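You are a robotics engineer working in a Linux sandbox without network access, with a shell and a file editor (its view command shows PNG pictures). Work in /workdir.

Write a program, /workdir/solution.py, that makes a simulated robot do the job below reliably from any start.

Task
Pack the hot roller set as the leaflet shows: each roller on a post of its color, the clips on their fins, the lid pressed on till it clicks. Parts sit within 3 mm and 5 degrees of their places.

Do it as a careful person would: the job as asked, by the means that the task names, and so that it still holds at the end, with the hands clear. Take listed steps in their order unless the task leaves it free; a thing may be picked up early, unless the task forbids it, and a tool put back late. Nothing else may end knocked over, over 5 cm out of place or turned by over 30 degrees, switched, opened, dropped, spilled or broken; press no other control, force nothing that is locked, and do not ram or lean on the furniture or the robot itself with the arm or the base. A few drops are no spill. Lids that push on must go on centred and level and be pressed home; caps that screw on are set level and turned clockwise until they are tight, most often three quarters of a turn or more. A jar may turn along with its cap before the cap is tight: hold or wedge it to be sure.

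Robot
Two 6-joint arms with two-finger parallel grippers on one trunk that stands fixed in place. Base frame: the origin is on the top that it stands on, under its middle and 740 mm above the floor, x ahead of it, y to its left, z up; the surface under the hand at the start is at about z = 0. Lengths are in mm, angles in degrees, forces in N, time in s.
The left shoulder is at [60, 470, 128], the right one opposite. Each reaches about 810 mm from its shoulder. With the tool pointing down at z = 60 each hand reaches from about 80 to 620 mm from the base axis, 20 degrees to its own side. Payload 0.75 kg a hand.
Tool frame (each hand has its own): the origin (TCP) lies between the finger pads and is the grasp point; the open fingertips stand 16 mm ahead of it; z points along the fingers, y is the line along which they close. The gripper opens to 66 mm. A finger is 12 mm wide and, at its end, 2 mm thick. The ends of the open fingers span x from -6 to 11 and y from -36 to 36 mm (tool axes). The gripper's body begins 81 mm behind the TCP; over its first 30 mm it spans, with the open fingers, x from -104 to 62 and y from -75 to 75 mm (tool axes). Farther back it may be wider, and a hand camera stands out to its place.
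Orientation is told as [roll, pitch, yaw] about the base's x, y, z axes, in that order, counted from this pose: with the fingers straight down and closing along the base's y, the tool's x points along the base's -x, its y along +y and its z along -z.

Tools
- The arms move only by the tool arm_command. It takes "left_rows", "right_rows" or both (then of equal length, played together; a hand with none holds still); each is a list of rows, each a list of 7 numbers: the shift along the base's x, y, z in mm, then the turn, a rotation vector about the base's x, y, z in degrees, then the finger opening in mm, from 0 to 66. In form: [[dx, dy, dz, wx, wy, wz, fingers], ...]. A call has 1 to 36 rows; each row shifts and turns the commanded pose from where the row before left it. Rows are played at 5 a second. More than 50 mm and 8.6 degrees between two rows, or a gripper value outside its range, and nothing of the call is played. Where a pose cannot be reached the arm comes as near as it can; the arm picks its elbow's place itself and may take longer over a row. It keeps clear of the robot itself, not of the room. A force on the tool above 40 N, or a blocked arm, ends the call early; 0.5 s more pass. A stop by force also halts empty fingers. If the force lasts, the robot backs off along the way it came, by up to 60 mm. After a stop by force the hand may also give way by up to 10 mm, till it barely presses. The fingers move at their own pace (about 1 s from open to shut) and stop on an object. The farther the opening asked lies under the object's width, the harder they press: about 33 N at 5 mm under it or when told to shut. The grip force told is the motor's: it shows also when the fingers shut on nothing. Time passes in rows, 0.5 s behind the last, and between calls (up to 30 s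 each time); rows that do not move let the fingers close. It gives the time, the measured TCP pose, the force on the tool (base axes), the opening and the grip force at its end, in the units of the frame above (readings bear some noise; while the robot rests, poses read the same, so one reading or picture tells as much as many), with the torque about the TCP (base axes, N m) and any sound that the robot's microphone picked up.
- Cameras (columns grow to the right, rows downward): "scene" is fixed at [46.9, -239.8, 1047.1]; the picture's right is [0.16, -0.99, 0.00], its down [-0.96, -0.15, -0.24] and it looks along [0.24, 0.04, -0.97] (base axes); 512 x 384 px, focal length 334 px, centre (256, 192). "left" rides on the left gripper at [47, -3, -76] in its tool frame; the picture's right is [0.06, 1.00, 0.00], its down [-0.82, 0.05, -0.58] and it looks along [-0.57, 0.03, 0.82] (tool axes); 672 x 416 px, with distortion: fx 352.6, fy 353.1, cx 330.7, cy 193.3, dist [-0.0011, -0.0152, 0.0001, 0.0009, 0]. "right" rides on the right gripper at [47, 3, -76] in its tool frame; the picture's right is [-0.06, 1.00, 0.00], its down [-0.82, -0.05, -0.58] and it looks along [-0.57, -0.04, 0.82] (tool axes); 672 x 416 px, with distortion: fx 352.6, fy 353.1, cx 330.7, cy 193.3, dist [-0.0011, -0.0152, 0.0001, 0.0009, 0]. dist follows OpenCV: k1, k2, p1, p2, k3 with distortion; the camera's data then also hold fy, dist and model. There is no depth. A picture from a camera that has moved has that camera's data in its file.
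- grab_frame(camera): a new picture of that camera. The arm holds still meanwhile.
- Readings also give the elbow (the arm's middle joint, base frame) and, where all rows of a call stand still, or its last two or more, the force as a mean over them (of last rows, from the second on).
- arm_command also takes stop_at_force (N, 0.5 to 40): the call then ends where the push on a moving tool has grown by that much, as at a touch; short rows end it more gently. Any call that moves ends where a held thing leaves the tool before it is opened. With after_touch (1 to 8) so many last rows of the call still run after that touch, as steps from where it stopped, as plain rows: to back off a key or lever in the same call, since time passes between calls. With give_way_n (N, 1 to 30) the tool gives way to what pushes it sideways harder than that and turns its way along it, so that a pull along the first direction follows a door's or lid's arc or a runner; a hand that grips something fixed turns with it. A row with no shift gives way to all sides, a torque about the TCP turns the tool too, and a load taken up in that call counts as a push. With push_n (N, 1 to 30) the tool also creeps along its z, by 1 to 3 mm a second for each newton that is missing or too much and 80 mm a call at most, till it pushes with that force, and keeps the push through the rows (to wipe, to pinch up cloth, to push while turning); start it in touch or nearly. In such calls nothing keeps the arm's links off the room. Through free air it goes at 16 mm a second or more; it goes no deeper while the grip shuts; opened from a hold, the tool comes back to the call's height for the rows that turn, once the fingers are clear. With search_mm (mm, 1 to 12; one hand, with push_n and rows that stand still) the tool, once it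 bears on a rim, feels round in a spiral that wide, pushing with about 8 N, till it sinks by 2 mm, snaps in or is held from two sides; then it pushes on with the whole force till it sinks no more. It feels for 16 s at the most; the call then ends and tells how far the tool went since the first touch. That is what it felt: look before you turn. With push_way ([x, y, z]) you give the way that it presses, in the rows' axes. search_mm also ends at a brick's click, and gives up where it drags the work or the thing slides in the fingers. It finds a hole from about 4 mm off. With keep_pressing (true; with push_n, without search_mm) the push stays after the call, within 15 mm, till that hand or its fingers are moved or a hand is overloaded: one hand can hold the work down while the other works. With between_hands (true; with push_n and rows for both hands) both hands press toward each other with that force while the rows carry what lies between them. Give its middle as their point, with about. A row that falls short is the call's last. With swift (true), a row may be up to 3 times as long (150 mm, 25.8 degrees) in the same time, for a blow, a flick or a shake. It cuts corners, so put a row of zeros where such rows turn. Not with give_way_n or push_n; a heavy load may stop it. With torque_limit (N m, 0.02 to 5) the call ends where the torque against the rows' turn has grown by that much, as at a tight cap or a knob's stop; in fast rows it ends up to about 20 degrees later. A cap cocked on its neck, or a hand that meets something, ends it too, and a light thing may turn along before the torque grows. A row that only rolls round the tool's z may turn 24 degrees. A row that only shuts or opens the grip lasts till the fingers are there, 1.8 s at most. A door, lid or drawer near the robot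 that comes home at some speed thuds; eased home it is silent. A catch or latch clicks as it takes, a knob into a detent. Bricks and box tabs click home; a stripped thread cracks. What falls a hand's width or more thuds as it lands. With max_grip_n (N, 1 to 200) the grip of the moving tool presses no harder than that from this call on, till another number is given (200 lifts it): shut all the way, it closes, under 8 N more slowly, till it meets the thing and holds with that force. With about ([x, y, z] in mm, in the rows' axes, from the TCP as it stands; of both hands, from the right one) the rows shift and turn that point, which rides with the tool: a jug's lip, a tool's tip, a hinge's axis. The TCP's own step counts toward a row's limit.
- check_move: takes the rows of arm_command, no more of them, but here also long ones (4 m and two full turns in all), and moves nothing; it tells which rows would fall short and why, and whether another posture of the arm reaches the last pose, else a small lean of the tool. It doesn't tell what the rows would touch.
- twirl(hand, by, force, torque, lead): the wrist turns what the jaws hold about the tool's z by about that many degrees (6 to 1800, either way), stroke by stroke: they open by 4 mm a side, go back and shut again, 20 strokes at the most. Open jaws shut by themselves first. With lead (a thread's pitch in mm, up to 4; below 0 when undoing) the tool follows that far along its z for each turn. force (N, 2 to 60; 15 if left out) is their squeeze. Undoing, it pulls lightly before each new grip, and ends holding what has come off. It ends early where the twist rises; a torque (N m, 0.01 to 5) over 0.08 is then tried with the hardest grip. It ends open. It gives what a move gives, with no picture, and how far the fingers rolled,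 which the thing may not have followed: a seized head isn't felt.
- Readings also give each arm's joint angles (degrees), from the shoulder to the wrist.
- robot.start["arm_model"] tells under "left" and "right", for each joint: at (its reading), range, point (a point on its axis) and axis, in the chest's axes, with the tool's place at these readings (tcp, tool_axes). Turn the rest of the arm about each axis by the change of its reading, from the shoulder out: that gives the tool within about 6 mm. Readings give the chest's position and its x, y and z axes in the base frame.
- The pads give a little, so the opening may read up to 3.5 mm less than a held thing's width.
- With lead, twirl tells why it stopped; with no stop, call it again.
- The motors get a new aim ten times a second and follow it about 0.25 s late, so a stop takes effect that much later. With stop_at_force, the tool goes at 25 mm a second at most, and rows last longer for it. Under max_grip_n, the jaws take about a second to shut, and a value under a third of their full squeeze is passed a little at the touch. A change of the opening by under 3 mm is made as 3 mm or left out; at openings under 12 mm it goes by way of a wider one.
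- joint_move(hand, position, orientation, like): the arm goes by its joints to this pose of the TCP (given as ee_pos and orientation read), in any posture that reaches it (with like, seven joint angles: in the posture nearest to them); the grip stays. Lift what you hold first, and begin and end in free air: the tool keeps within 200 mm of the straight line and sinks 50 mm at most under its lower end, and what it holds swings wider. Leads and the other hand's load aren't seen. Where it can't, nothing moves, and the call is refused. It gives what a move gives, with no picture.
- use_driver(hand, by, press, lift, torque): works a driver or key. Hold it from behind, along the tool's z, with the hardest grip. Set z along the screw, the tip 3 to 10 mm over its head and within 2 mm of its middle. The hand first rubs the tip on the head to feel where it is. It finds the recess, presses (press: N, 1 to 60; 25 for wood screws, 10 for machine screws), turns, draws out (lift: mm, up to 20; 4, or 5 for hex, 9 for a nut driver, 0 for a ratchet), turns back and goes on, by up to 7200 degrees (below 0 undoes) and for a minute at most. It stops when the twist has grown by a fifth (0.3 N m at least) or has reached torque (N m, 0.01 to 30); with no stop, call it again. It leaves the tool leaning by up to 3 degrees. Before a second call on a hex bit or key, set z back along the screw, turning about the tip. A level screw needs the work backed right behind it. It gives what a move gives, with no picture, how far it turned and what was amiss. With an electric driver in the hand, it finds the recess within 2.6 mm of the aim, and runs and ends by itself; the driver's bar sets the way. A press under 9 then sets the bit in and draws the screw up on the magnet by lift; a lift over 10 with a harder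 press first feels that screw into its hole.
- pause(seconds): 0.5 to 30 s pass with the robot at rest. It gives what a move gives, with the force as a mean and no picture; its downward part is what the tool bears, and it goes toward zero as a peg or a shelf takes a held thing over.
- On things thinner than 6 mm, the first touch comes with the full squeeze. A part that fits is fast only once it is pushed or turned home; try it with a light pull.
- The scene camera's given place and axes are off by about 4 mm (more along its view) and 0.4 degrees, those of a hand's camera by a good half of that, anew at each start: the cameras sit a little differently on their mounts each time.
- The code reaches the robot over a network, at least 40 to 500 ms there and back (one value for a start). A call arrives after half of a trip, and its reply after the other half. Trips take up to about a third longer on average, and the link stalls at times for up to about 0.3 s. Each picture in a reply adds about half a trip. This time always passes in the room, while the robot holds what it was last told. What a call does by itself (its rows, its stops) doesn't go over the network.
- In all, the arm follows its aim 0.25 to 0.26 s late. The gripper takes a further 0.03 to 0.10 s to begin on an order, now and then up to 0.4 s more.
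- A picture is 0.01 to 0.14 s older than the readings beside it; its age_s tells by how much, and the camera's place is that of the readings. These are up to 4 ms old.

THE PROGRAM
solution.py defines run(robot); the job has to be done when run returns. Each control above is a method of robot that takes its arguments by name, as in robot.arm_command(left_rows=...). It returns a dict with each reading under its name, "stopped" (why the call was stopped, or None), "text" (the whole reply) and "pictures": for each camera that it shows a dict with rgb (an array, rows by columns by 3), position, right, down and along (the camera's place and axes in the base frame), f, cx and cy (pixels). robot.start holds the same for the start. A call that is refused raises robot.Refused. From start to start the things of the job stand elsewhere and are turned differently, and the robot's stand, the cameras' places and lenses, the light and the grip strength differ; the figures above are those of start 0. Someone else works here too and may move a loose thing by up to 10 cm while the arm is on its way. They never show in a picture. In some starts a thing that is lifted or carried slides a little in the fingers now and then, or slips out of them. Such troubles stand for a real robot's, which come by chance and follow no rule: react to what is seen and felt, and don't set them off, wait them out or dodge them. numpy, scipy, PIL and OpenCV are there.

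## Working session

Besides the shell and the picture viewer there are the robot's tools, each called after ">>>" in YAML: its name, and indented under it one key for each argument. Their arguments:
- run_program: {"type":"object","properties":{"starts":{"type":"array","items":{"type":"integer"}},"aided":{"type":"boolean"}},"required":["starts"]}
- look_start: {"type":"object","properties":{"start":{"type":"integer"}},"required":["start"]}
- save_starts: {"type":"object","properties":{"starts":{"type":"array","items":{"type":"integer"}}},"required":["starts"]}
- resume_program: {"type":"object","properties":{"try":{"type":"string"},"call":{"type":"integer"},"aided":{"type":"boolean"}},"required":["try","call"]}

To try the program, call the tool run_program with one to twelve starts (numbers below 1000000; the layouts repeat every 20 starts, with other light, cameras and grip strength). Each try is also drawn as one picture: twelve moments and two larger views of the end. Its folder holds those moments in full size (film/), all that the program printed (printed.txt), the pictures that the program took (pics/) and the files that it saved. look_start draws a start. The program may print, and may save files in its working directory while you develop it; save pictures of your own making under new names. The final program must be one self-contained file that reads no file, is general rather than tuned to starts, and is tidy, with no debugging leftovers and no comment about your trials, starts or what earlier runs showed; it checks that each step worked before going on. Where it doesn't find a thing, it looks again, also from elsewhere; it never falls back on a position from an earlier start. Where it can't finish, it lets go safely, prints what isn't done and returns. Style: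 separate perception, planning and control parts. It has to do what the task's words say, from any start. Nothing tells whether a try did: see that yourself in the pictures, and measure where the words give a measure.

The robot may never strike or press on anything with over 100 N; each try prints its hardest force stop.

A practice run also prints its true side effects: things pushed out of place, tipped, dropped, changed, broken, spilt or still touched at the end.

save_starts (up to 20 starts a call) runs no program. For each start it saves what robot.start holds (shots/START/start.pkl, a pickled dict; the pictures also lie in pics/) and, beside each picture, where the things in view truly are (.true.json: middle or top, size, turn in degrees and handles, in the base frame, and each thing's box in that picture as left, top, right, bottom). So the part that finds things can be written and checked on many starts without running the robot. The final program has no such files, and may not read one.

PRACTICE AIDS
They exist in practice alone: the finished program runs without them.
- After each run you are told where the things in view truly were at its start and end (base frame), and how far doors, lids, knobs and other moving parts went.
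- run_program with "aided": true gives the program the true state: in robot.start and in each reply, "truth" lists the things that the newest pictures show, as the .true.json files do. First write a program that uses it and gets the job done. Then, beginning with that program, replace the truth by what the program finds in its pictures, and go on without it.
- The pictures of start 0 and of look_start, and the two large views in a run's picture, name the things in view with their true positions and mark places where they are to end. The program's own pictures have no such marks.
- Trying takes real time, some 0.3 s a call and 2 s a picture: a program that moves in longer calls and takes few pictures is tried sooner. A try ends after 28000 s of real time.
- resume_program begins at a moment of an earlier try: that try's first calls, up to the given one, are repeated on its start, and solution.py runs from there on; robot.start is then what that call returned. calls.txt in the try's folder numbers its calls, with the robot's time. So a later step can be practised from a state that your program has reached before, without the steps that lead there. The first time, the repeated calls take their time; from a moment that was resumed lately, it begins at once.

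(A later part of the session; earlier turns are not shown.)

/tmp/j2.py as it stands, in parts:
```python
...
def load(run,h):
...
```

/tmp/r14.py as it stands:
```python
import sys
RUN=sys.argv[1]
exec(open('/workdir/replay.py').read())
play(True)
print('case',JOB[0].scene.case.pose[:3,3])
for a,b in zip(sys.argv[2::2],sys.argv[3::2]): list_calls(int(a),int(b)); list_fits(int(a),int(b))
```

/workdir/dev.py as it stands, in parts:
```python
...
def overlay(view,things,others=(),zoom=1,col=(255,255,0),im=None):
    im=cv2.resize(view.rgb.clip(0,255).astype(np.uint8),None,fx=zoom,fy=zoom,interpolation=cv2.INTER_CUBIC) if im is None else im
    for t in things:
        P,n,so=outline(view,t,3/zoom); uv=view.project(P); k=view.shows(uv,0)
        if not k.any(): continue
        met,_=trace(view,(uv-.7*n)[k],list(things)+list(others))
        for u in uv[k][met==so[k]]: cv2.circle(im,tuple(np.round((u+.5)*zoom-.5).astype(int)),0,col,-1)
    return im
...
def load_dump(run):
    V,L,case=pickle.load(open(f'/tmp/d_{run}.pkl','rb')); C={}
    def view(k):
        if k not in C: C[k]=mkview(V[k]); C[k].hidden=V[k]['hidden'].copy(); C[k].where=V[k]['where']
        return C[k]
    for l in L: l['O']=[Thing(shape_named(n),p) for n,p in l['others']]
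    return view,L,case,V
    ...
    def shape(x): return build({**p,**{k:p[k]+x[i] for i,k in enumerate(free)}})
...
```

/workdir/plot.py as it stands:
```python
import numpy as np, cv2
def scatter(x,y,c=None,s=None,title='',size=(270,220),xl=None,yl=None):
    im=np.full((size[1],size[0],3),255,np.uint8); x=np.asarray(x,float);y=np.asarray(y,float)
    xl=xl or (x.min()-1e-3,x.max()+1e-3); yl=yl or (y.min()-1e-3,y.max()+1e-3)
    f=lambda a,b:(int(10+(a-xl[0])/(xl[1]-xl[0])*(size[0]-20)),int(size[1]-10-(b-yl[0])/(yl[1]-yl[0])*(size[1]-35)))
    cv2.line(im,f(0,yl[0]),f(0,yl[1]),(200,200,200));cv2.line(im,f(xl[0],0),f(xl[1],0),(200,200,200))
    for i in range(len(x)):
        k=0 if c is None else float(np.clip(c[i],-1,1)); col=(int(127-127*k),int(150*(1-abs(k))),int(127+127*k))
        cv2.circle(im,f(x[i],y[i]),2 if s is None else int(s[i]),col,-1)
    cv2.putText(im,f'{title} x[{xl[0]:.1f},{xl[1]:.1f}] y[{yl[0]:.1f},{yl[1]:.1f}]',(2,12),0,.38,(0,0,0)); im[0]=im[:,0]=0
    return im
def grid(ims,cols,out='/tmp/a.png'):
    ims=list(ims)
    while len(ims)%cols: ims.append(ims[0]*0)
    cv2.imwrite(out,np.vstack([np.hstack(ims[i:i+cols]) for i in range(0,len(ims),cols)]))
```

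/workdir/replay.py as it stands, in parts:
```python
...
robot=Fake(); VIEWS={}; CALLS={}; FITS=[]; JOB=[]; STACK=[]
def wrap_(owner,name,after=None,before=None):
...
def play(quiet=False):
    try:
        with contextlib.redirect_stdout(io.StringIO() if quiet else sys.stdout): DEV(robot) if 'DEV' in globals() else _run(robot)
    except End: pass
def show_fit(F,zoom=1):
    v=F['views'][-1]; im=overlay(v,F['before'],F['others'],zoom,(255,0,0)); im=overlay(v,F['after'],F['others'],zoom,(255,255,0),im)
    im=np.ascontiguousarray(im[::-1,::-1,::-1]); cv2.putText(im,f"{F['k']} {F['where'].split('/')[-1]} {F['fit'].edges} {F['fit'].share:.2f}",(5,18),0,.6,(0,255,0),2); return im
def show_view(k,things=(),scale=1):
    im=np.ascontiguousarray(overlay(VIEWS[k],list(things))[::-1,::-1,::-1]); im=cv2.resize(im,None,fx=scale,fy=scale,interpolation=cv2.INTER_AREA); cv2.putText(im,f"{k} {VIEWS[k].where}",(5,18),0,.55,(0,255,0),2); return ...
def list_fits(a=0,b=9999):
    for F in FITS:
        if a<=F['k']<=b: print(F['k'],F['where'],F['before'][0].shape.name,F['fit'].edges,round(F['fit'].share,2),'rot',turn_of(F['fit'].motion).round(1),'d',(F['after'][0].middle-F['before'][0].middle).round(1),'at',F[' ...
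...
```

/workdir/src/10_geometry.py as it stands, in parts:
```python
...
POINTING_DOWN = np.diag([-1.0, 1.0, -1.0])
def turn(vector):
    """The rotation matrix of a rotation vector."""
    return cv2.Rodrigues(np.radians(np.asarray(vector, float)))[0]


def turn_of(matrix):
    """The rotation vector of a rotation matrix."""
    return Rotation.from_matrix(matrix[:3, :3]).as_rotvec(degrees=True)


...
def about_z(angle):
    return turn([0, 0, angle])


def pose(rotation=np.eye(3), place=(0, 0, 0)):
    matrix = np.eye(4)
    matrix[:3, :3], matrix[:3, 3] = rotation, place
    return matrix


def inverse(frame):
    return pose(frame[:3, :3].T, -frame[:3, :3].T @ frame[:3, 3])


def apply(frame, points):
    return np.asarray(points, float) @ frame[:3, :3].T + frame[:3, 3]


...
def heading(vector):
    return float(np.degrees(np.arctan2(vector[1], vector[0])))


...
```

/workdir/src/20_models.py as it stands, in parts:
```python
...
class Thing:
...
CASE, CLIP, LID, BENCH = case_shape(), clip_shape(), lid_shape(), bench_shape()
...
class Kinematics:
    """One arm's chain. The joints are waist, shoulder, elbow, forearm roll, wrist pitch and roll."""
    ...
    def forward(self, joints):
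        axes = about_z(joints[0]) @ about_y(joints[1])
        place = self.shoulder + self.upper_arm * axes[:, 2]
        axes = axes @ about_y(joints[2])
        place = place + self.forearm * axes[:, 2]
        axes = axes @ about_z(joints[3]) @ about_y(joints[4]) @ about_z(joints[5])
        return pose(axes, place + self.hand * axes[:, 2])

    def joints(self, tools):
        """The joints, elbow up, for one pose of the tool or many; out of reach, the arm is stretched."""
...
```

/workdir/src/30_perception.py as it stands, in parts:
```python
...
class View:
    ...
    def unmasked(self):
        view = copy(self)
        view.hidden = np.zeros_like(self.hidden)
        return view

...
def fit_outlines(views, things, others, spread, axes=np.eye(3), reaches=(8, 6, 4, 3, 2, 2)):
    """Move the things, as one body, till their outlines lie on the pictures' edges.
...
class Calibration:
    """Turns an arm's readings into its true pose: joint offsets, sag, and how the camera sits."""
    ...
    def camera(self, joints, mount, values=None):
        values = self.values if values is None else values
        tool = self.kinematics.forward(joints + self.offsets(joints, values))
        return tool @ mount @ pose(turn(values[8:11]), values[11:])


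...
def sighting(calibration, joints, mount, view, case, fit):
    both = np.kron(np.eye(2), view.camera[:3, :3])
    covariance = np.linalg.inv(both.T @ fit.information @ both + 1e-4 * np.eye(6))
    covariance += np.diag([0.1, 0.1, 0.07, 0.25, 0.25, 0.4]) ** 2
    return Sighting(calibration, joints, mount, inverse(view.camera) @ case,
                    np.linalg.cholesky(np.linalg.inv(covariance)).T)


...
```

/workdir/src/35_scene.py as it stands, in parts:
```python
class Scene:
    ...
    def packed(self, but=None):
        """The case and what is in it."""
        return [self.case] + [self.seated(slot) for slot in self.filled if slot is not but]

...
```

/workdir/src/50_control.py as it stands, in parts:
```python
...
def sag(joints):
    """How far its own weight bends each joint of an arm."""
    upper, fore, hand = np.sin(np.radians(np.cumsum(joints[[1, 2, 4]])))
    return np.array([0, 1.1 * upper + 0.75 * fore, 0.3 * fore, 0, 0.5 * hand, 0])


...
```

```bash
cd /workdir && cat > /tmp/c4.py <<'E'
exec(open('/workdir/dev.py').read())
D=pickle.load(open('/tmp/moves.pkl','rb'))
def kin(d): K=Kinematics.__new__(Kinematics); K.__dict__=d; return K
def predict(K,path,q0,off):
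    P=path.copy(); P[:,:3,3]+=off[:3]; P[:,:3,:3]=turn(off[3:])@P[:,:3,:3]; c=K.joints(P); q=q0.copy(); b=np.array([.2,1.1,.5,.3,.35,.2])
    for ci in c[1:]: q=np.clip(q,ci+sag(ci)-b,ci+sag(ci)+b)
    return q
for run,side,kd,S in D:
    K=kin(kd); cmd=pose(POINTING_DOWN,S[0]['r0'][:3,3]+[-1,0,7.5]); segs=[[]]; P=[[]]
    for s in S:
        path=[cmd]
        for row in s['rows']:
            cmd=pose(turn(row[3:6])@cmd[:3,:3],cmd[:3,3]+row[:3]); path.append(cmd)
        s['cmd']=cmd
        if s['push']:
            if segs[-1]: segs.append([]); P.append([])
            P[-1].append(s); continue
        if np.abs(s['rows'][:,:3]).sum()>60 : segs[-1].append((np.array(path),K.joints(s['r0']),K.joints(s['r1']),s))
    last=None
    for seg,ps in zip(segs,P):
        if len(seg)<3: last=None; continue
        f=lambda o,sg:np.concatenate([predict(K,path,q0,o)-q1 for path,q0,q1,s in sg])
        o=least_squares(f,np.zeros(6),args=(seg[:8],),loss='soft_l1',f_scale=.2).x
        if ps and last is not None and run[:3]=='010' or ps and last is not None and any(p['search'] for p in ps):
            e=ps[-1]; c=e['cmd'][:3,3]+o[:3]; q=K.joints(e['r1']); rest=K.forward(q-sag(q))[:3,3]
            print(run[-3:],side[0],[(p['k'],'S' if p['search'] else 'p') for p in ps],'moved',(e['r1']-ps[0]['r0'])[:3,3].round(1),'cmd change',(o-last).round(1),'cmd-rest',(c-rest).round(1),'F',e['F'].round())
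        last=least_squares(f,np.zeros(6),args=(seg[-8:],),loss='soft_l1',f_scale=.2).x
E
python3 /tmp/c4.py
```

```text
101 l [(167, 'p'), (168, 'S')] moved [ -1.4   1.7 -42.8] cmd change [ -0.    0.5 -61.8  -0.8  -0.1  -0.3] cmd-rest [ -1.2   1.  -12.2] F [-2.  2.  3.]
101 l [(197, 'p'), (198, 'S')] moved [ -4.3   1.9 -46.9] cmd change [  7.    5.  -65.9  -0.1  -0.2  -0.5] cmd-rest [  7.7   6.1 -10.8] F [-3. -1.  1.]
101 l [(227, 'p'), (228, 'S')] moved [ -0.7   0.4 -44.6] cmd change [-11.   -8.4 -64.   -0.    0.2  -1.8] cmd-rest [ -9.7  -4.8 -11.7] F [3. 6. 2.]
101 l [(257, 'p'), (258, 'S')] moved [ -4.7   0.8 -45.1] cmd change [ -0.2  -0.5 -57.3  -2.6  -1.1  -0.2] cmd-rest [ 0.6  1.3 -4. ] F [-1.  2.  6.]
101 l [(287, 'p'), (288, 'S')] moved [  0.4   2.6 -43.2] cmd change [ -0.7   7.5 -60.9   1.   -0.1  -0. ] cmd-rest [ -1.1   9.  -19.7] F [  6. -13.  10.]
101 r [(54, 'p'), (55, 'S')] moved [ -3.5  -1.  -39. ] cmd change [-24.2  13.3 -73.4   0.2   0.2  -1.1] cmd-rest [-22.6  11.5 -25.5] F [ 5. -9.  6.]
101 r [(78, 'p'), (79, 'S')] moved [ -4.8  -1.7 -46.8] cmd change [-13.9   2.  -80.2   0.5  -0.4   0.6] cmd-rest [-10.2   2.2 -28.5] F [ -2. -12.  10.]
102 r [(97, 'p'), (98, 'S')] moved [ -0.2  -2.9 -44.2] cmd change [  5.7  -1.5 -55.9   2.   -0.4  -1. ] cmd-rest [ 2.3  0.7 -3.4] F [-0. -0.  4.]
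102 r [(121, 'p'), (122, 'S')] moved [  0.2  -0.8 -24.8] cmd change [ -5.3  -3.1 -47.4  -2.6   1.6   0.6] cmd-rest [ -4.4  -2.1 -18.5] F [-2. -4.  8.]
105 r [(54, 'p'), (55, 'S')] moved [ -0.1  -7.3 -45.7] cmd change [ -1.2  -5.  -62.3   2.6  -3.1   0.2] cmd-rest [ -1.3  -2.  -10. ] F [-1. -1.  2.]
105 r [(78, 'p'), (79, 'S')] moved [ -1.2  -3.8 -45. ] cmd change [ -5.9  -4.4 -64.5   0.3  -2.2   0.9] cmd-rest [ -8.5  -5.1 -17.5] F [-2. -3.  4.]
105 r [(102, 'p'), (103, 'S')] moved [ -1.5  -1.9 -19.7] cmd change [  7.4   5.3 -16.7   1.   -2.5   3.7] cmd-rest [ -1.1   1.1 -13.4] F [1. 1. 0.]
101 l [(154, 'p')] moved [ 0.3 -0.5 -0.6] cmd change [ 0.1 -0.3 -2.2  0.1 -0.3 -0. ] cmd-rest [ -1.    1.7 -13.4] F [-1.  3.  8.]
101 r [(60, 'p')] moved [ 0.2  0.1 -0.1] cmd change [-0.7  1.   0.8  0.   0.1 -0. ] cmd-rest [ -3.2   2.4 -15.9] F [-2. -5.  6.]
101 r [(180, 'p')] moved [0.1 0.2 0.1] cmd change [ 0.2  0.4 -1.4  0.1 -0.4  0. ] cmd-rest [ -1.2  -2.1 -16.6] F [-1. -1. 16.]
102 l [(73, 'p')] moved [ 0.2 -0.3 -0.1] cmd change [ 0.6 -0.6 -3.  -0.   0.5  0.1] cmd-rest [ -1.    0.5 -15.4] F [-3.  1. 12.]
102 r [(97, 'S'), (98, 'p')] moved [ -1.7   2.5 -45.5] cmd change [ -5.4   6.4 -54.4   0.3   0.2  -1.1] cmd-rest [ -5.9   2.5 -25.3] F [ -3. -15.   7.]
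102 r [(124, 'S'), (125, 'p')] moved [ -2.8  -0.6 -12.9] cmd change [-19.1   6.3 -27.4  -0.1  -0.1  -0.1] cmd-rest [-15.6   5.3 -27.3] F [ 2. -5. 16.]
103 r [(58, 'p')] moved [ 0.2 -0.1 -3.7] cmd change [-0.7  1.  -7.8 -0.  -0.1  0.1] cmd-rest [ -3.4   0.7 -19.8] F [-0. -5. 10.]
103 r [(112, 'p')] moved [ 0.2  0.3 -0.2] cmd change [ 0.2 -1.5 -0.1 -0.1  0.1 -0. ] cmd-rest [ -1.2  -1.5 -15.2] F [ 0. -2. 10.]
103 r [(136, 'S'), (137, 'p')] moved [-2.6 -0.5 -7.5] cmd change [-3.5  0.7 -3.6  1.5  0.4  1.2] cmd-rest [ -3.3  -0.4 -17.8] F [-1. -3. 17.]
104 l [(64, 'p')] moved [ 40.8  25.9 147.8] cmd change [-148.1 -246.2    2.5   -2.8    2.8  -27.4] cmd-rest [-7.6 -9.3 -2.6] F [-1.  0. -1.]
104 l [(107, 'p')] moved [ 0.2 -0.2 -0.2] cmd change [10.3  4.1  6.7  5.7 -8.9  2.6] cmd-rest [ 1.8 -3.  -4.8] F [-0. -1.  8.]
104 l [(153, 'p')] moved [ 0.  -0.1 -0.2] cmd change [ 0.4  3.4  1.5 -3.7  6.4 -1.4] cmd-rest [-2.6  2.4 -8.7] F [2. 1. 8.]
104 r [(179, 'S'), (181, 'p')] moved [-2.  -0.2 -5.1] cmd change [-4.  -2.5 -1.   1.   1.7 -0.7] cmd-rest [ -5.2  -3.  -21.4] F [ 1.  0. 16.]
```

```bash
cd /workdir && cat > /tmp/c5.py <<'E'
exec(open('/workdir/dev.py').read())
D=pickle.load(open('/tmp/moves.pkl','rb'))
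def kin(d): K=Kinematics.__new__(Kinematics); K.__dict__=d; return K
def model(q,p):
    u,f,h=np.sin(np.radians(np.cumsum(q[...,[1,2,4]],-1))).T; z=0*u
    return (np.array([z,p[0]*u+p[1]*f,p[2]*f,z,p[3]*h,z]).T, np.array([p[4]+z,p[5]+p[6]*(u+.6*f),p[7]+z,p[8]+z,p[9]+z,p[10]+z]).T)
for d in D:
    K=kin(d[2])
    for s in d[3]:
        s['q0'],s['q1']=K.joints(s['r0']),K.joints(s['r1']); R=np.eye(3); Rs=[R]
        for row in s['rows']: R=turn(row[3:6])@R; Rs.append(R)
        s['R']=np.array(Rs); s['d']=np.vstack([np.zeros(3),np.cumsum(s['rows'][:,:3],0)])
def evaluate(p,mode='track'):
    out=[]
    for run,side,kd,S in D:
        K=kin(kd); lead=np.zeros(6); skip=1
        for s in S:
            if s['push']: skip=2; continue
            if not s['rows'][:,:6].any(): continue
            sg,bd=model(s['q0'],p); c0=K.forward(s['q0']-sg+lead); P=np.tile(c0,(len(s['R']),1,1)); P[:,:3,:3]=s['R']@c0[:3,:3]; P[:,:3,3]+=s['d']
            c=K.joints(P); sg,bd=model(c,p); q=s['q0'].copy()
            for ci,a,b in zip(c[1:],sg[1:],bd[1:]): q=np.clip(q,ci+a-b,ci+a+b)
            lead=np.clip(c[-1]+sg[-1]-(s['q1'] if mode=='track' else q),-bd[-1],bd[-1])
            if mode=='edge':
                run_=(c[-1]-c[max(len(c)-4,0)]); lead=np.clip(c[-1]+sg[-1]-s['q1'],-bd[-1],bd[-1]); mv=s['q1']-s['q0']
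                mono=(np.sign(np.diff(c,axis=0))==np.sign(mv)).all(0)&(abs(mv)>.5); lead=np.where(mono,np.sign(mv)*bd[-1],lead)
            contact=s['w']<45 and s['rows'][-1,6]==0 and s['F'][2]>4
            if skip<=0 and not contact:
                e=about_z(s['q1'][0]).T@(K.forward(q)-s['r1'])[:3,3]; out.append(np.r_[e,np.abs(s['d'][-1]).sum(),q-s['q1']])
            skip-=1
    return np.array(out)
def rep(E):
    for nm,k in(('short',E[:,3]<60),('long',E[:,3]>=60)): print(nm,k.sum(),'rms',np.sqrt((E[k,:3]**2).mean(0)),'p90',np.percentile(abs(E[k,:3]),90,axis=0),'max',abs(E[k,:3]).max(0))
p=np.array([1.1,.75,.3,.5,.15,.9,0,.42,.1,.2,.12])
for m in('open','track','edge'): print(m); rep(evaluate(p,m))
for m in('track','edge'):
    def f(p): E=evaluate(p,m); return np.r_[(E[:,:3]*[1,1,.5]*np.where(E[:,3]<60,1,.4)[:,None]).ravel(),E[:,4:].ravel()]
    q=least_squares(f,p,loss='soft_l1',max_nfev=8,diff_step=.03,x_scale=.1).x if True else p
    print(m,q); rep(evaluate(q,m))
E
time python3 /tmp/c5.py; python3 /tmp/r14.py 010_start103 128 140 | cut -c1-170
```

```text
open
short 457 rms [0.92 0.72 2.91] p90 [1.42 1.16 4.71] max [ 4.18  2.74 15.92]
long 417 rms [1.39 1.31 3.44] p90 [2.2  2.25 4.6 ] max [ 6.3   4.54 16.32]
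track
short 457 rms [0.98 0.85 3.31] p90 [1.55 1.41 4.94] max [ 4.16  4.96 17.22]
long 417 rms [1.59 1.24 3.72] p90 [2.6  2.04 6.04] max [ 5.66  4.51 15.06]
edge
short 457 rms [0.83 0.79 2.76] p90 [1.32 1.35 4.41] max [ 4.18  2.56 14.82]
long 417 rms [1.4 1.3 3.4] p90 [2.22 2.18 4.71] max [ 6.23  4.68 16.05]
track [ 1.16  0.68  0.43 -0.12  0.17  0.5   0.59  0.43  0.15  0.28  0.21]
short 457 rms [0.9  0.83 2.71] p90 [1.44 1.39 4.32] max [4.9  4.95 9.27]
long 417 rms [1.47 1.23 3.08] p90 [2.4  2.02 4.29] max [ 4.93  4.7  17.13]
edge [ 1.06  0.81  0.44 -0.12  0.16  0.39  0.71  0.42  0.1   0.24  0.18]
short 457 rms [0.8  0.78 1.94] p90 [1.3  1.31 3.26] max [4.15 2.64 9.55]
long 417 rms [1.3  1.26 2.66] p90 [2.15 2.04 3.57] max [ 5.69  4.78 18.57]
case [357.22 -28.53  51.25]
129 183 r insert/seat/go 3 tcp [361 -97 161] err [-0.1 -0.   1.6] 0.2 F [0 1 0] w 17.4 foot [357.  -98.  127.6]  
130 184 r insert/seat/go 4 tcp [361 -98 124] err [-1.3  0.1 -1.1] 0.2 F [0 1 1] w 17.4 foot [356.1 -98.9  90.2]  
132 186 r insert/seat/go 2 tcp [361 -96 115] err [0.2 0.6 0.2] 0.3 F [1 1 2] w 17.4 foot [356.7 -97.6  81.5]  
133 187 r nsert/seat/settle/go 1 tcp [361 -96 109] err [ 0.3  0.4 -0. ] 0.2 F [1 1 2] w 17.4 foot [356.8 -97.5  75.2]  
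134 188 r insert/seat/go 4 tcp [362 -98  95] err [ 0.1 -1.1  0.7] 0.5 F [0 2 0] w 17.4 foot [357.9 -98.3  62. ]  
135 189 r insert/seat/go 3 tcp [362 -97  94] err [ 0.5 -0.7  9.3] 0.7 F [-1 -2 18] w 17.4 foot [358.1 -97.7  60.8]  
136 198 r insert/seat/press 5 tcp [359 -98  87]  F [1 1 7] w 17.4 foot [354.6 -98.3  53.6]  stopped in row 5 (right hand): it sank and bears again, or i
137 200 r insert/seat/press 8 tcp [360 -97  87]  F [-1 -3 17] w 17.4 foot [355.3 -97.8  53.4]  
139 202 r insert/release/grip 2 tcp [360 -97  87]  F [-1  0  0] w 29.4   
140 204 r insert/release/go 5 tcp [360 -98 129] err [-0.9  0.2 -8.1] 0.5 F [ 1  0 -1] w 29.4   
128 insert/measure_load clip 92 0.82 rot [0.  0.  0.2] d [-1.4 -1.   1.5] at [333.5 -99.3 171.2]
128 insert/measure_load clip 101 0.89 rot [0.2 6.9 0.3] d [-3.1 -0.9  6.1] at [333.4 -99.3 171.3]
128 insert/locate_case case 378 0.81 rot [-0.1  0.   0.3] d [-1.1  1.3  0.9] at [356.8 -27.8  53.7]
131 insert/seat/measure_load clip 85 0.77 rot [ 0.1 -0.1 -0.1] d [-0.   0.1  0.3] at [356.2 -98.6 109.2]
131 insert/seat/measure_load clip 90 0.81 rot [ 0.2  3.7 -0.1] d [-2.4  0.1  3.3] at [356.1 -98.6 109.1]
138 insert/seat/measure_load clip 71 0.74 rot [ 0.  -0.   0.1] d [-0.2  0.1  0.4] at [355.5 -97.7  72.5]
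138 insert/seat/measure_load clip 80 0.82 rot [0.1 0.4 0. ] d [-1.7 -0.1  3. ] at [355.7 -97.8  72. ]
real	0m49.953s
user	0m49.609s
sys	0m0.199s
```

```bash
cd /workdir && cat > /tmp/r15.py <<'E'
import sys
RUN=sys.argv[1]
exec(open('/workdir/replay.py').read())
SE=[]
def _b(job,arm,slot,goal): SE.append(dict(k=robot.k,arm=arm,slot=slot,goal=goal.copy(),packed=[Thing(t.shape,t.pose.copy()) for t in job.scene.packed()]))
wrap_(Job,'seat',None,_b)
play(True); ims=[]
for s in SE:
    ks=[k for k,v in VIEWS.items() if k>s['k'] and 'seat' in v.where][:2]; v=VIEWS[ks[0]]
    case=s['goal']@pose(about_z(-(heading(s['goal'][:3,0])-heading(s['packed'][0].pose[:3,0]))//1*0))
    mv=pose(place=s['goal'][:3,3]-apply(s['packed'][0].pose,s['slot'].place)); P=[Thing(t.shape,mv@t.pose) for t in s['packed']]
    out=[]
    for k in ks:
        v=VIEWS[k]; f=fit_outlines([v],P,[],(0.05,0.05,0.3,1.5,1.5,0.7),reaches=(8,6,4,3,2)); g=(f.motion@s['goal'])[:3,3]
        c=[c for c in CALLS if c<k][-1]; F=[F for F in FITS if F['k']==k]; best=F[1] if F[1]['fit'].edges>1.15*F[0]['fit'].edges else F[0]
        out.append(f"{k} e{f.edges} {f.share:.2f} shift {(g-s['goal'][:3,3]).round(1)} foot-g {(best['after'][0].pose[:3,3]-g).round(1)}")
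        if k==ks[0]: ims.append(np.ascontiguousarray(overlay(v.unmasked(),best['after'],best['others'],im=overlay(v,[Thing(t.shape,f.motion@t.pose) for t in P],col=(0,255,0)))[::-1,::-1,::-1]))
    print(RUN[-3:],s['slot'].name,s['arm'].side[0],' | '.join(out))
grid(ims[-4:],2,f'/tmp/a{RUN[-3:]}.png')
E
(python3 /tmp/r15.py 010_start101; python3 /tmp/r15.py 010_start102) > /tmp/o1.txt & (python3 /tmp/r15.py 010_start103; python3 /tmp/r15.py 010_start104) > /tmp/o2.txt; wait; cat /tmp/o1.txt /tmp/o2.txt
```

```text
101 teal roller 1 r 51 e0 0.00 shift [0. 0. 0.] foot-g [ 0.2 -0.3 56.4] | 61 e3 1.00 shift [-0.  -1.3 -0.3] foot-g [0.3 0.5 1.7]
101 pink roller 1 r 82 e257 0.74 shift [-0.5 -1.6  0.3] foot-g [-2.3  2.1 60.1] | 91 e290 0.78 shift [-0.3 -1.9  0.9] foot-g [0.8 0.8 8.9]
101 pink roller 1 r 114 e248 0.72 shift [-0.6 -1.2  0.1] foot-g [-0.  -0.7 60.7] | 121 e277 0.78 shift [-0.8 -2.   1. ] foot-g [0.5 0.4 5.8]
101 pink roller 1 l 147 e414 0.82 shift [-0.5  0.8  0.2] foot-g [ 0.4 -1.2 66.6] | 155 e300 0.79 shift [-0.6  0.1  1.1] foot-g [ 1.  -1.   0.8]
101 clip 1 r 174 e448 0.83 shift [-0.7 -0.3  0.7] foot-g [-0.   2.1 37.5] | 181 e343 0.73 shift [-0.9 -0.6  0.8] foot-g [1.6 0.9 0.2]
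101 lid l 202 e202 0.89 shift [1.3 1.6 0.2] foot-g [-3.6 -3.3 29.2] | 210 e196 0.80 shift [ 1.1  0.8 -0.2] foot-g [ 0.8 19.1 -2.7]
102 teal roller 1 l 68 e331 0.93 shift [-0.8  0.7 -0.5] foot-g [ 0.9 -1.  67.5] | 74 e189 0.81 shift [0.1 1.2 0.2] foot-g [ 0.8 -0.5  0.5]
102 pink roller 1 r 93 e182 0.92 shift [ 1.4 -0.4  0.5] foot-g [ 0.   1.3 55.2] | 99 e193 0.77 shift [-0.3  2.2  0.6] foot-g [0.2 2.4 0.7]
102 clip 1 r 117 e366 0.82 shift [-0.6 -0.4  0.8] foot-g [ 2.3  0.5 36. ] | 126 e332 0.78 shift [-1.5 -1.1  0.5] foot-g [-0.1  0.4 -0.4]
102 lid l 147 e269 0.88 shift [ 0.9  0.8 -1. ] foot-g [-0.4 -0.1 30.4] | 153 e226 0.73 shift [ 1.4  0.9 -1. ] foot-g [  4.4 -13.4  -2.7]
103 teal roller 1 r 50 e0 0.00 shift [0. 0. 0.] foot-g [ 0.4  2.5 54.1] | 59 e2 1.00 shift [-0.  -0.9 -0.2] foot-g [0.5 0.6 1.9]
103 pink roller 1 r 77 e258 0.76 shift [-0.2 -1.4  0.3] foot-g [ 0.4  3.1 57.6] | 84 e274 0.75 shift [-0.2 -1.4  0.7] foot-g [ 0.1 -0.1  9.4]
103 pink roller 1 r 107 e266 0.76 shift [-0.2 -1.4 -0.2] foot-g [ 0.2  0.8 55.6] | 113 e264 0.74 shift [-0.1 -1.5  0.6] foot-g [0.4 0.9 0.7]
103 clip 1 r 131 e403 0.78 shift [-0.8 -0.4  0.7] foot-g [-0.  -0.1 37.3] | 138 e329 0.76 shift [-1.  -0.4  0.9] foot-g [-0.6  1.1  0.5]
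103 lid l 159 e195 0.91 shift [ 0.8  1.5 -0.2] foot-g [-1.8 -1.4 28.3] | 168 e227 0.87 shift [ 1.   1.1 -0.5] foot-g [ 1.6 -3.7 -0.6]
104 teal roller 1 l 101 e354 0.89 shift [-0.2  0.4  0.3] foot-g [-0.4 -0.3 65.3] | 108 e225 0.84 shift [0.1 0.3 0.7] foot-g [ 0.2 -0.7  0.8]
104 pink roller 1 l 147 e355 0.88 shift [-0.3 -0.   0.5] foot-g [-0.1  0.7 66.1] | 154 e273 0.75 shift [-0.6 -0.2  0.9] foot-g [ 0.2 -0.8  0.1]
104 clip 1 r 173 e370 0.86 shift [-0.6 -0.2  0.8] foot-g [-0.3  0.7 34.5] | 182 e356 0.81 shift [-0.8  0.3  0.5] foot-g [-3.8  0.7  1.7]
104 lid l 205 e253 0.83 shift [ 0.5  0.8 -1.2] foot-g [-3.3 -0.9 30.2] | 212 e231 0.71 shift [ 0.8  1.  -0.7] foot-g [ 0.9 -4.2 -0. ]
```

View /tmp/a103.png

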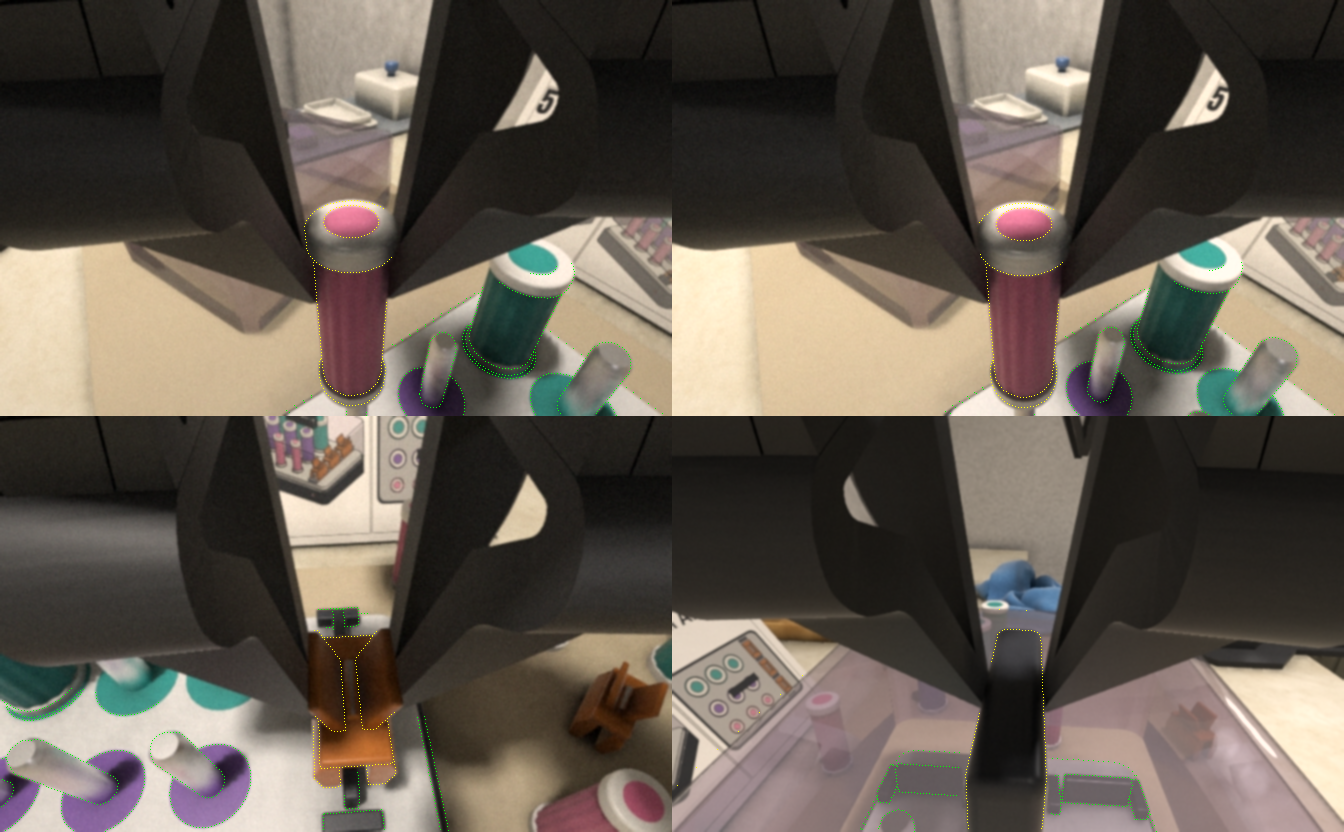

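```bash
cd /workdir && cat > /tmp/dump.py <<'E'
import sys,pickle
RUN=sys.argv[1]
exec(open('/workdir/replay.py').read())
play(True)
def vd(v):
    c=[c for c in CALLS if c<v.k and CALLS[c]['arm'] is v.arm]
    return dict(k=v.k,rgb=v.rgb,camera=v.camera,matrix=v.matrix,distortion=v.distortion,tool=v.tool,width=CALLS[max(c)]['reply'][v.arm.side+'_width'],side=v.arm.side,hidden=v.hidden,where=v.where)
V={k:vd(v) for k,v in VIEWS.items()}
L=[dict(k=F['k'],where=F['where'],name=F['before'][0].shape.name,before=F['before'][0].pose,after=F['after'][0].pose,others=[(t.shape.name,t.pose) for t in F['others'] if t.shape.name not in('hand','fingers')],views=[v.k for v in F['views']],share=F['fit'].share,edges=F['fit'].edges) for F in FITS]
pickle.dump((V,L,JOB[0].scene.case.pose),open(f'/tmp/d_{RUN}.pkl','wb'))
print(RUN,len(robot.log),[(k,v.where) for k,v in VIEWS.items() if 'lid' in v.where][-7:])
E
(python3 /tmp/dump.py 010_start101; python3 /tmp/dump.py 010_start102) > /tmp/o1.txt & (python3 /tmp/dump.py 010_start103; python3 /tmp/dump.py 010_start104) > /tmp/o2.txt; wait; cat /tmp/o1.txt | cut -c1-500
cat > /tmp/l1.py <<'E'
exec(open('/workdir/dev.py').read())
ims=[]
for n in(101,102,104):
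    view,L,case,V=load_dump(f'010_start{n}')
    ks=[k for k in V if 'close_lid' in V[k]['where'] and 'measure_load' in V[k]['where']]
    for k in ks:
        v=view(k); ims.append(np.ascontiguousarray(v.rgb.clip(0,255).astype(np.uint8)[::-1,::-1,::-1][170:,100:572]))
        m=v.rgb@np.array([-.35,.8,-.45]); ims.append(cv2.cvtColor(np.clip(128+m[::-1,::-1]*8,0,255).astype(np.uint8)[170:,100:572],cv2.COLOR_GRAY2BGR))
grid([ims[i] for i in(0,2,4,1,3,5,6,8,10,7,9,11)],3)
E
python3 /tmp/l1.py
```

```text
010_start101 215 [(188, 'close_lid/look_at'), (190, 'close_lid/take_lid/find_lid/look_at'), (192, 'close_lid/take_lid'), (199, 'close_lid/measure_load'), (202, 'close_lid/seat/measure_load'), (210, 'close_lid/seat/measure_load'), (214, 'close_lid/look_at')]
010_start102 158 [(133, 'close_lid/look_at'), (135, 'close_lid/take_lid/find_lid/look_at'), (137, 'close_lid/take_lid'), (144, 'close_lid/measure_load'), (147, 'close_lid/seat/measure_load'), (153, 'close_lid/seat/measure_load'), (157, 'close_lid/look_at')]
```

View /tmp/a.png

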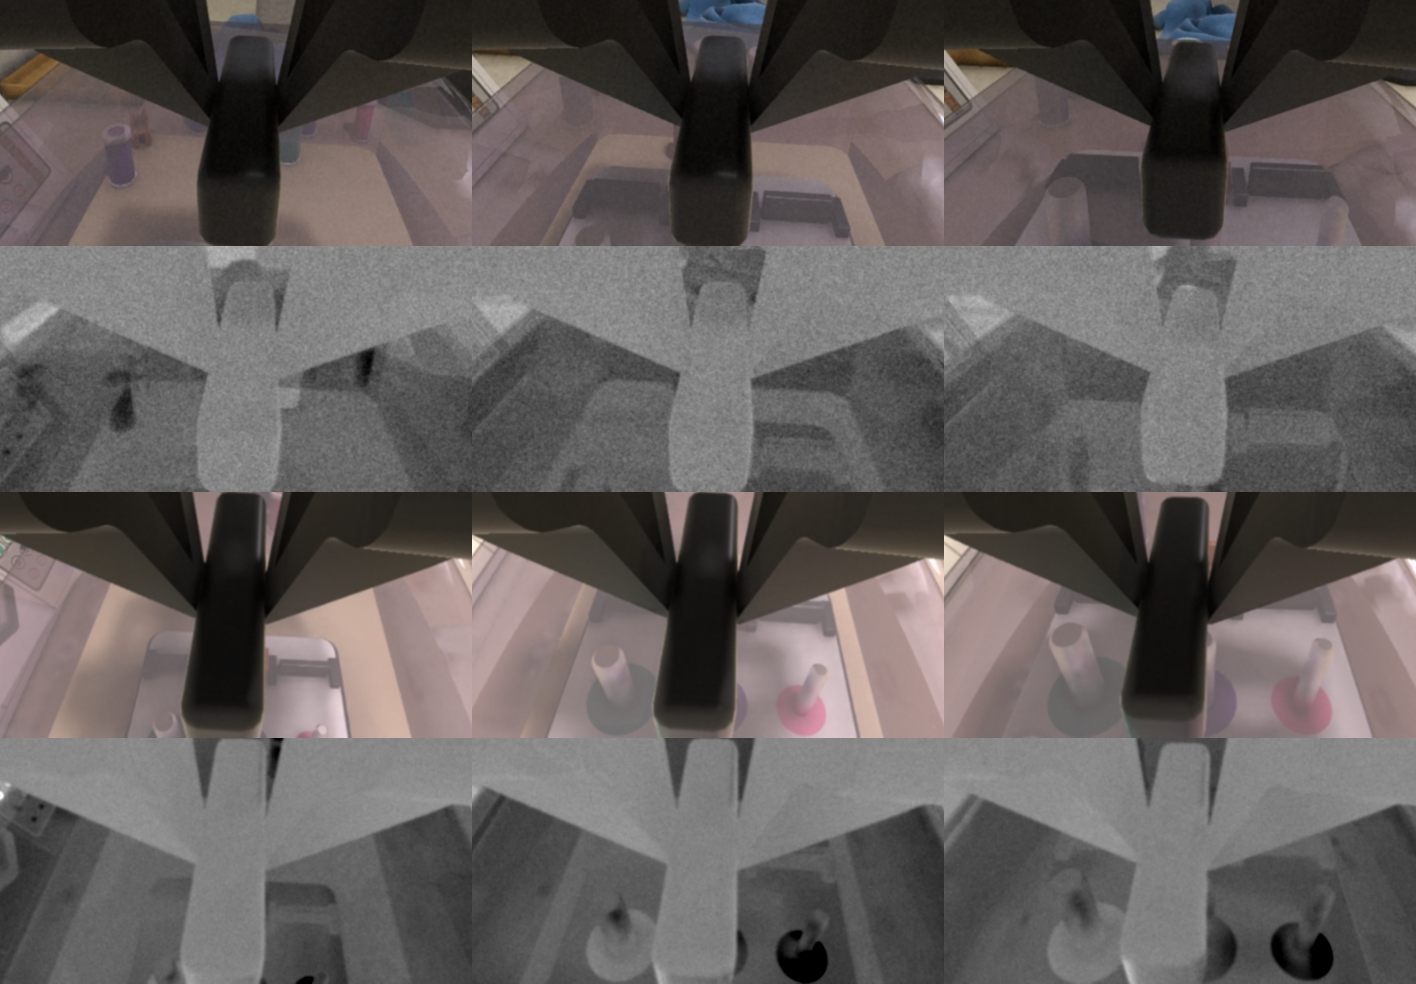

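```bash
cd /workdir && python3 - <<'E'
import pickle,glob
for f in sorted(glob.glob('runs/010*/log.pkl')):
    st,log=pickle.load(open(f,'rb'))
    print(f,[(i+1,r.get('heard'),r.get('stopped')) for i,(n,a,r) in enumerate(log) if r.get('heard') or r.get('stopped')])
E
cat > /tmp/r16.py <<'E'
RUN='010_start104'; UPTO=132
exec(open('/workdir/replay.py').read())
play(True)
list_fits(115,132)
F=[F for F in FITS if F['k']>115 and 'locate_case' in F['where']]
grid([show_fit(F[0]),show_view(68)],2)
E
python3 /tmp/r16.py | cut -c1-160
```

```text
runs/010_start101/log.pkl [(208, 'snap', 'stopped in row 5 (left hand): it sank and bears again, or is held from two sides; the commanded pose is now the measured one')]
runs/010_start102/log.pkl [(151, 'snap', 'stopped in row 5 (left hand): it sank and bears again, or is held from two sides; the commanded pose is now the measured one')]
runs/010_start103/log.pkl [(136, None, 'stopped in row 5 (right hand): it sank and bears again, or is held from two sides; the commanded pose is now the measured one'), (167, 'snap', None)]
runs/010_start104/log.pkl [(64, None, 'stopped in row 6 (left hand): the held thing left the tool; the commanded pose is now the measured one'), (211, 'snap', None)]
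116 inspect/refine pink roller 276 0.94 rot [-0.2 -0.2  3.2] d [ 0.9 -0.8 -1. ] at [346.7 -84.2  40.6]
124 insert/measure_load pink roller 142 0.71 rot [ 0.1  0.1 -0. ] d [0.3 1.4 0.6] at [219.8 235.2 180. ]
124 insert/measure_load pink roller 143 0.72 rot [-2.3 -2.1  0.1] d [ 2.3 -0.7 -0.2] at [219.3 235.7 179.9]
124 insert/locate_case case 99 0.85 rot [-0. -0.  0.] d [ 2.3 -6.5 -0. ] at [364.1  61.   52.9]
124 insert/locate_case case 68 0.76 rot [-0. -0.  3.] d [11.  -0.2  0. ] at [363.8  42.7  52.9]
124 insert/locate_case case 27 0.24 rot [ 0.  -0.   0.6] d [ 3.3 -6.1  0.2] at [348.3  18.6  53.1]
127 free_hand/set_down/measure_load pink roller 158 0.8 rot [ 0.1  0.  -0.1] d [-0.1  0.2  0.1] at [230.9  99.4 168.1]
127 free_hand/set_down/measure_load pink roller 159 0.81 rot [ 0.9  0.5 -0.1] d [-0.3  0.4 -0.1] at [230.8  99.6 167.9]
129 free_hand/set_down/measure_load pink roller 167 0.84 rot [-0.   0.1 -0. ] d [-0.3  0.5  0.4] at [232.6 102.   73.6]
129 free_hand/set_down/measure_load pink roller 171 0.85 rot [ 0.1  0.1 -0.1] d [-0.3  0.6  0.3] at [232.5 102.1  73.6]
```

View /tmp/a.png

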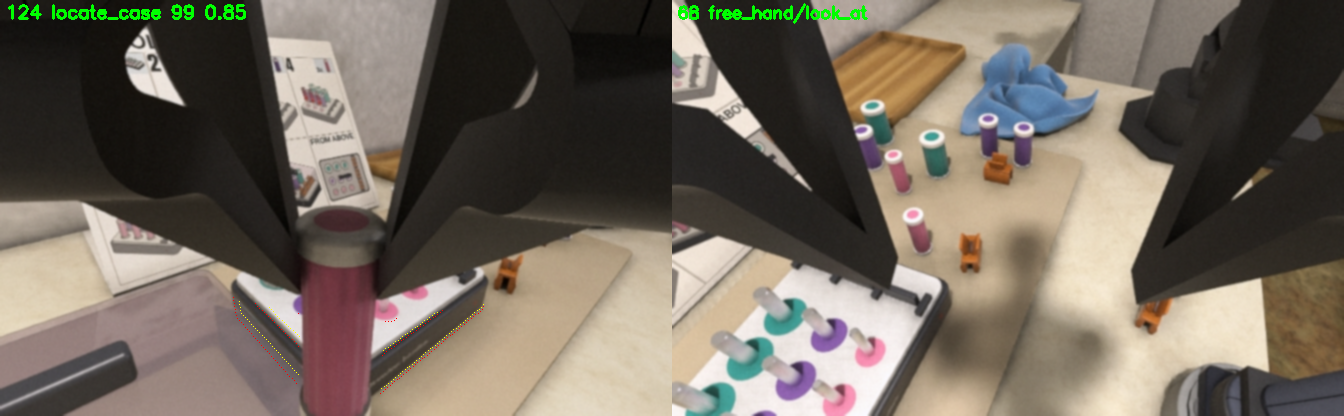

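```bash
cd /workdir && cat > /tmp/k1.py <<'E'
import sys
RUN=sys.argv[1]
exec(open('/workdir/replay.py').read())
MIS=[]
wrap_(globals(),'calibrate',lambda r,*a:MIS.append(r))
play(True)
case=MIS[-1][0] if isinstance(MIS[-1],tuple) else MIS[0][0]; out=[]
for k,v in VIEWS.items():
    arm=v.arm; c=[c for c in CALLS if c<k and CALLS[c]['arm'] is arm]; rd=CALLS[c[-1]]['read']; q=arm.kinematics.joints(rd)
    FF=[F for F in FITS if F['k']==k and F['before'][0].shape is CASE]
    if not FF: continue
    F=FF[0]; f=fit_outlines([v],F['after'],[],(2,2,2,10,10,10),reaches=(5,4,3,2,2)); T=f.motion@F['after'][0].pose
    rows=np.array([a for n,a,r in robot.log[:k] if n=='arm_command' and arm.side+'_rows' in a][-1][arm.side+'_rows']); P=rd.copy(); back=[q]
    for row in rows[::-1]: P=pose(turn(-row[3:6])@P[:3,:3],P[:3,3]-row[:3]); back.append(arm.kinematics.joints(P))
    if f.edges>90 and f.share>.6: out.append(dict(k=k,side=arm.side,q=q,s=sighting(None,q,arm.mount,v,T,f),back=np.array(back),cal=F['where'].startswith('calibrate'),kin=arm.kinematics.__dict__,values=arm.calibration.values,load=CALLS[c[-1]]['load'] is not None and CALLS[c[-1]]['load'].shape.name,edges=f.edges))
for o in out: o['s']=(o['s'].mount,o['s'].case,o['s'].weight)
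pickle.dump((case,out),open(f'/tmp/k_{RUN}.pkl','wb')); print(RUN,MIS[0][1].round(1),len(out))
E
(python3 /tmp/k1.py 010_start101; python3 /tmp/k1.py 010_start102) > /tmp/o1.txt 2>&1 & (python3 /tmp/k1.py 010_start103; python3 /tmp/k1.py 010_start104) > /tmp/o2.txt 2>&1; wait; cat /tmp/o1.txt /tmp/o2.txt
cat > /tmp/k2.py <<'E'
exec(open('/workdir/dev.py').read())
def kin(d): K=Kinematics.__new__(Kinematics); K.__dict__=d; return K
for n in(104,103):
    case,out=pickle.load(open(f'/tmp/k_010_start{n}.pkl','rb'))
    for o in out:
        C=Calibration(kin(o['kin'])); C.values=o['values']; cam=C.camera(o['q'],o['s'][0]); T=cam@o['s'][1]; R=about_z(o['q'][0])
        print(n,o['k'],o['side'][0],'C' if o['cal'] else ' ',o['q'].round().astype(int),'d',(R.T@(T-case)[:3,3]).round(1),'r',(R.T@turn_of(T@inverse(case))).round(1),'last',np.sign(o['back'][0]-o['back'][1]).astype(int),o['edges'],o['load'] or '')
E
python3 /tmp/k2.py
```

```text
010_start101 [1.2 0.5 1.1 0.5 0.8 0.4 0.3 0.7 0.8 0.5] 19
010_start102 [0.4 0.5 0.9 0.5 0.6 0.6 0.5 1.  0.8 0.4] 18
010_start103 [0.7 0.5 0.6 0.4 0.5 0.6 0.6 0.9 0.6 0.5] 18
010_start104 [0.2 0.5 0.4 0.5 0.5 0.8 0.5 1.1 0.9 0.5] 19
104 5 l C [-70  17  71  13  86 -62] d [0.  0.2 0.2] r [-0.  0. -0.] last [-1  1  1  1 -1 -1] 762 
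104 7 l C [-53  28  60   0  92   0] d [-0.   1.   0.2] r [0.  0.1 0.1] last [ 1  1 -1 -1  1  1] 808 
104 9 l C [-35   6  94 -20  65  54] d [ 0.8  0.1 -0.4] r [ 0. -0. -0.] last [ 1 -1  1 -1 -1  1] 758 
104 11 l C [-52  -4 115  -1  33   1] d [-0.1  1.   0.5] r [ 0.   0.2 -0.2] last [-1 -1  1  1 -1 -1] 667 
104 13 l C [-48  25  67  -3  84  34] d [ 0.9  0.7 -0.2] r [ 0.2 -0.2  0.1] last [ 1  1 -1 -1  1  1] 828 
104 16 r C [ 74  34  48 -13  83  42] d [-0.1 -0.4 -0.3] r [ 0.1  0.3 -0.1] last [ 1  1 -1 -1 -1  1] 668 
104 18 r C [62 51 24  0 95  0] d [-0.2 -0.2  0.5] r [-0.  0.  0.] last [-1  1 -1  1  1 -1] 711 
104 20 r C [ 50  33  59  17  70 -45] d [ 1.1 -0.  -0.6] r [-0.3 -0.2  0. ] last [-1 -1  1  1 -1 -1] 745 
104 22 r C [62 22 85  0 38  0] d [-0.1 -1.1  0.5] r [-0.1  0.1  0.1] last [ 1 -1  1 -1 -1  1] 673 
104 24 r C [ 59  44  40   4  81 -19] d [-0.2 -0.4  0.5] r [-0.3 -0.2 -0.1] last [-1  1 -1  1  1 -1] 691 
104 98 l   [-43  24  67  -1  86   1] d [0.1 0.2 0.2] r [ 0.3 -0.1  0.3] last [ 1 -1  1 -1 -1  1] 361 teal roller
104 112 l   [-43  16  78   0  78  -1] d [ 0.2 -0.1 -0.2] r [0.3 0.5 0.1] last [-1 -1  1  1 -1 -1] 714 
104 124 l   [-61 -21 118   9  57 -21] d [12.8 -0.3 -8. ] r [-1.8 -1.1 -0.9] last [ 1 -1  1  1 -1 -1] 119 pink roller
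104 144 l   [-53  18  75   0  90 -24] d [ 0.2 -0.5  2.3] r [-1.7  0.4 -0.2] last [ 1 -1  1 -1  1 -1] 247 pink roller
104 158 l   [-52   4  92   0  75  -1] d [0.5 0.2 1.4] r [0.2 0.4 0.1] last [-1 -1  1  1 -1  1] 826 
104 170 r   [ 69  43  42 -14  88  65] d [-1.1  2.   1.3] r [-0.1  0.1  0.2] last [-1  1 -1 -1  1  1] 482 clip
104 186 r   [58 33 58  0 79 -3] d [ 0.6  0.8 -0.2] r [-0.3 -0.3 -0.3] last [-1 -1  1  1 -1 -1] 745 
104 189 l   [-46  12  85  -6  71  21] d [-0.3  0.8  0.4] r [0.2 0.4 0. ] last [-1  1 -1 -1 -1  1] 840 
104 202 l   [-50  38  36  -6 100  37] d [-0.3  1.4 -1.2] r [-0.1  0.4 -0.3] last [-1  1 -1  1  1 -1] 230 lid
103 5 l C [-69  31  50  10  88 -40] d [-1.2  0.2 -0.5] r [-0.2  0.4 -0.1] last [-1  1 -1  1 -1 -1] 759 
103 7 l C [-59  47  29   1  98   0] d [-0.   0.7  0.2] r [ 0. -0. -0.] last [ 1  1 -1 -1  1  1] 848 
103 9 l C [-45  25  70 -18  68  48] d [ 0.8  0.8 -0.5] r [ 0.2 -0.2 -0. ] last [ 1 -1  1 -1 -1  1] 791 
103 11 l C [-59  15  94   0  36   1] d [-0.8  0.9 -0.5] r [ 0.1  0.2 -0. ] last [-1 -1  1  1 -1 -1] 683 
103 13 l C [-54  43  39  -5  89  35] d [ 0.4  0.8 -0.1] r [ 0.2 -0.2  0.1] last [ 1  1 -1 -1  1  1] 791 
103 16 r C [ 70  26  58 -13  89  59] d [-0.2  0.3 -0.3] r [ 0.2  0.2 -0.1] last [ 1  1 -1 -1 -1  1] 713 
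103 18 r C [55 39 42  0 98  0] d [-0.2 -0.6 -0.2] r [-0.2 -0.1 -0.1] last [-1  1 -1  1  1 -1] 757 
103 20 r C [ 40  15  84  19  65 -51] d [ 0.5 -0.  -1. ] r [-0.2  0.   0.1] last [-1 -1  1  1 -1 -1] 684 
103 22 r C [ 55   5 106   1  34  -1] d [-0.2 -0.2 -0. ] r [0.  0.1 0.2] last [ 1 -1  1 -1 -1  1] 643 
103 24 r C [ 51  35  52   3  89 -34] d [ 0.2 -0.5 -0.7] r [-0.2 -0.1 -0. ] last [-1  1 -1  1  1 -1] 741 
103 47 r   [55 17 80  2 53 -5] d [-1.1 -0.6 -0.5] r [-0.3  0.4 -0.3] last [ 1  1 -1  1  1 -1] 149 teal roller
103 63 r   [57 40 44 -1 80  2] d [-1.3 -0.8  0. ] r [-0.4  0.6 -0.1] last [ 1 -1 -1 -1  1  1] 392 
103 74 r   [66 22 72 -4 67  9] d [-0.  -1.3 -1.1] r [0.3 0.2 0.2] last [ 1  1 -1 -1  1  1] 390 pink roller
103 104 r   [66 22 71 -4 68  9] d [-0.  -1.3 -0.6] r [0.2 0.2 0.1] last [-1  1 -1 -1  1  1] 390 pink roller
103 117 r   [65 35 51 -1 84  3] d [ 0.1 -1.3 -0.6] r [ 0.3  0.4 -0.1] last [-1 -1  1  1  1 -1] 639 
103 128 r   [54 32 58 -3 90 56] d [-0.2  1.3  1.7] r [-0.2  0.4  0.1] last [ 1  1 -1 -1  1  1] 401 clip
103 142 r   [52 17 80 -1 74  2] d [0.1 0.5 0.6] r [0.1 0.3 0.2] last [ 1 -1  1 -1 -1 -1] 708 
103 145 l   [-55  26  65  -4  73  20] d [-0.5  1.2  0.4] r [-0.1  0.2 -0.1] last [-1  1 -1 -1 -1  1] 879 
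```

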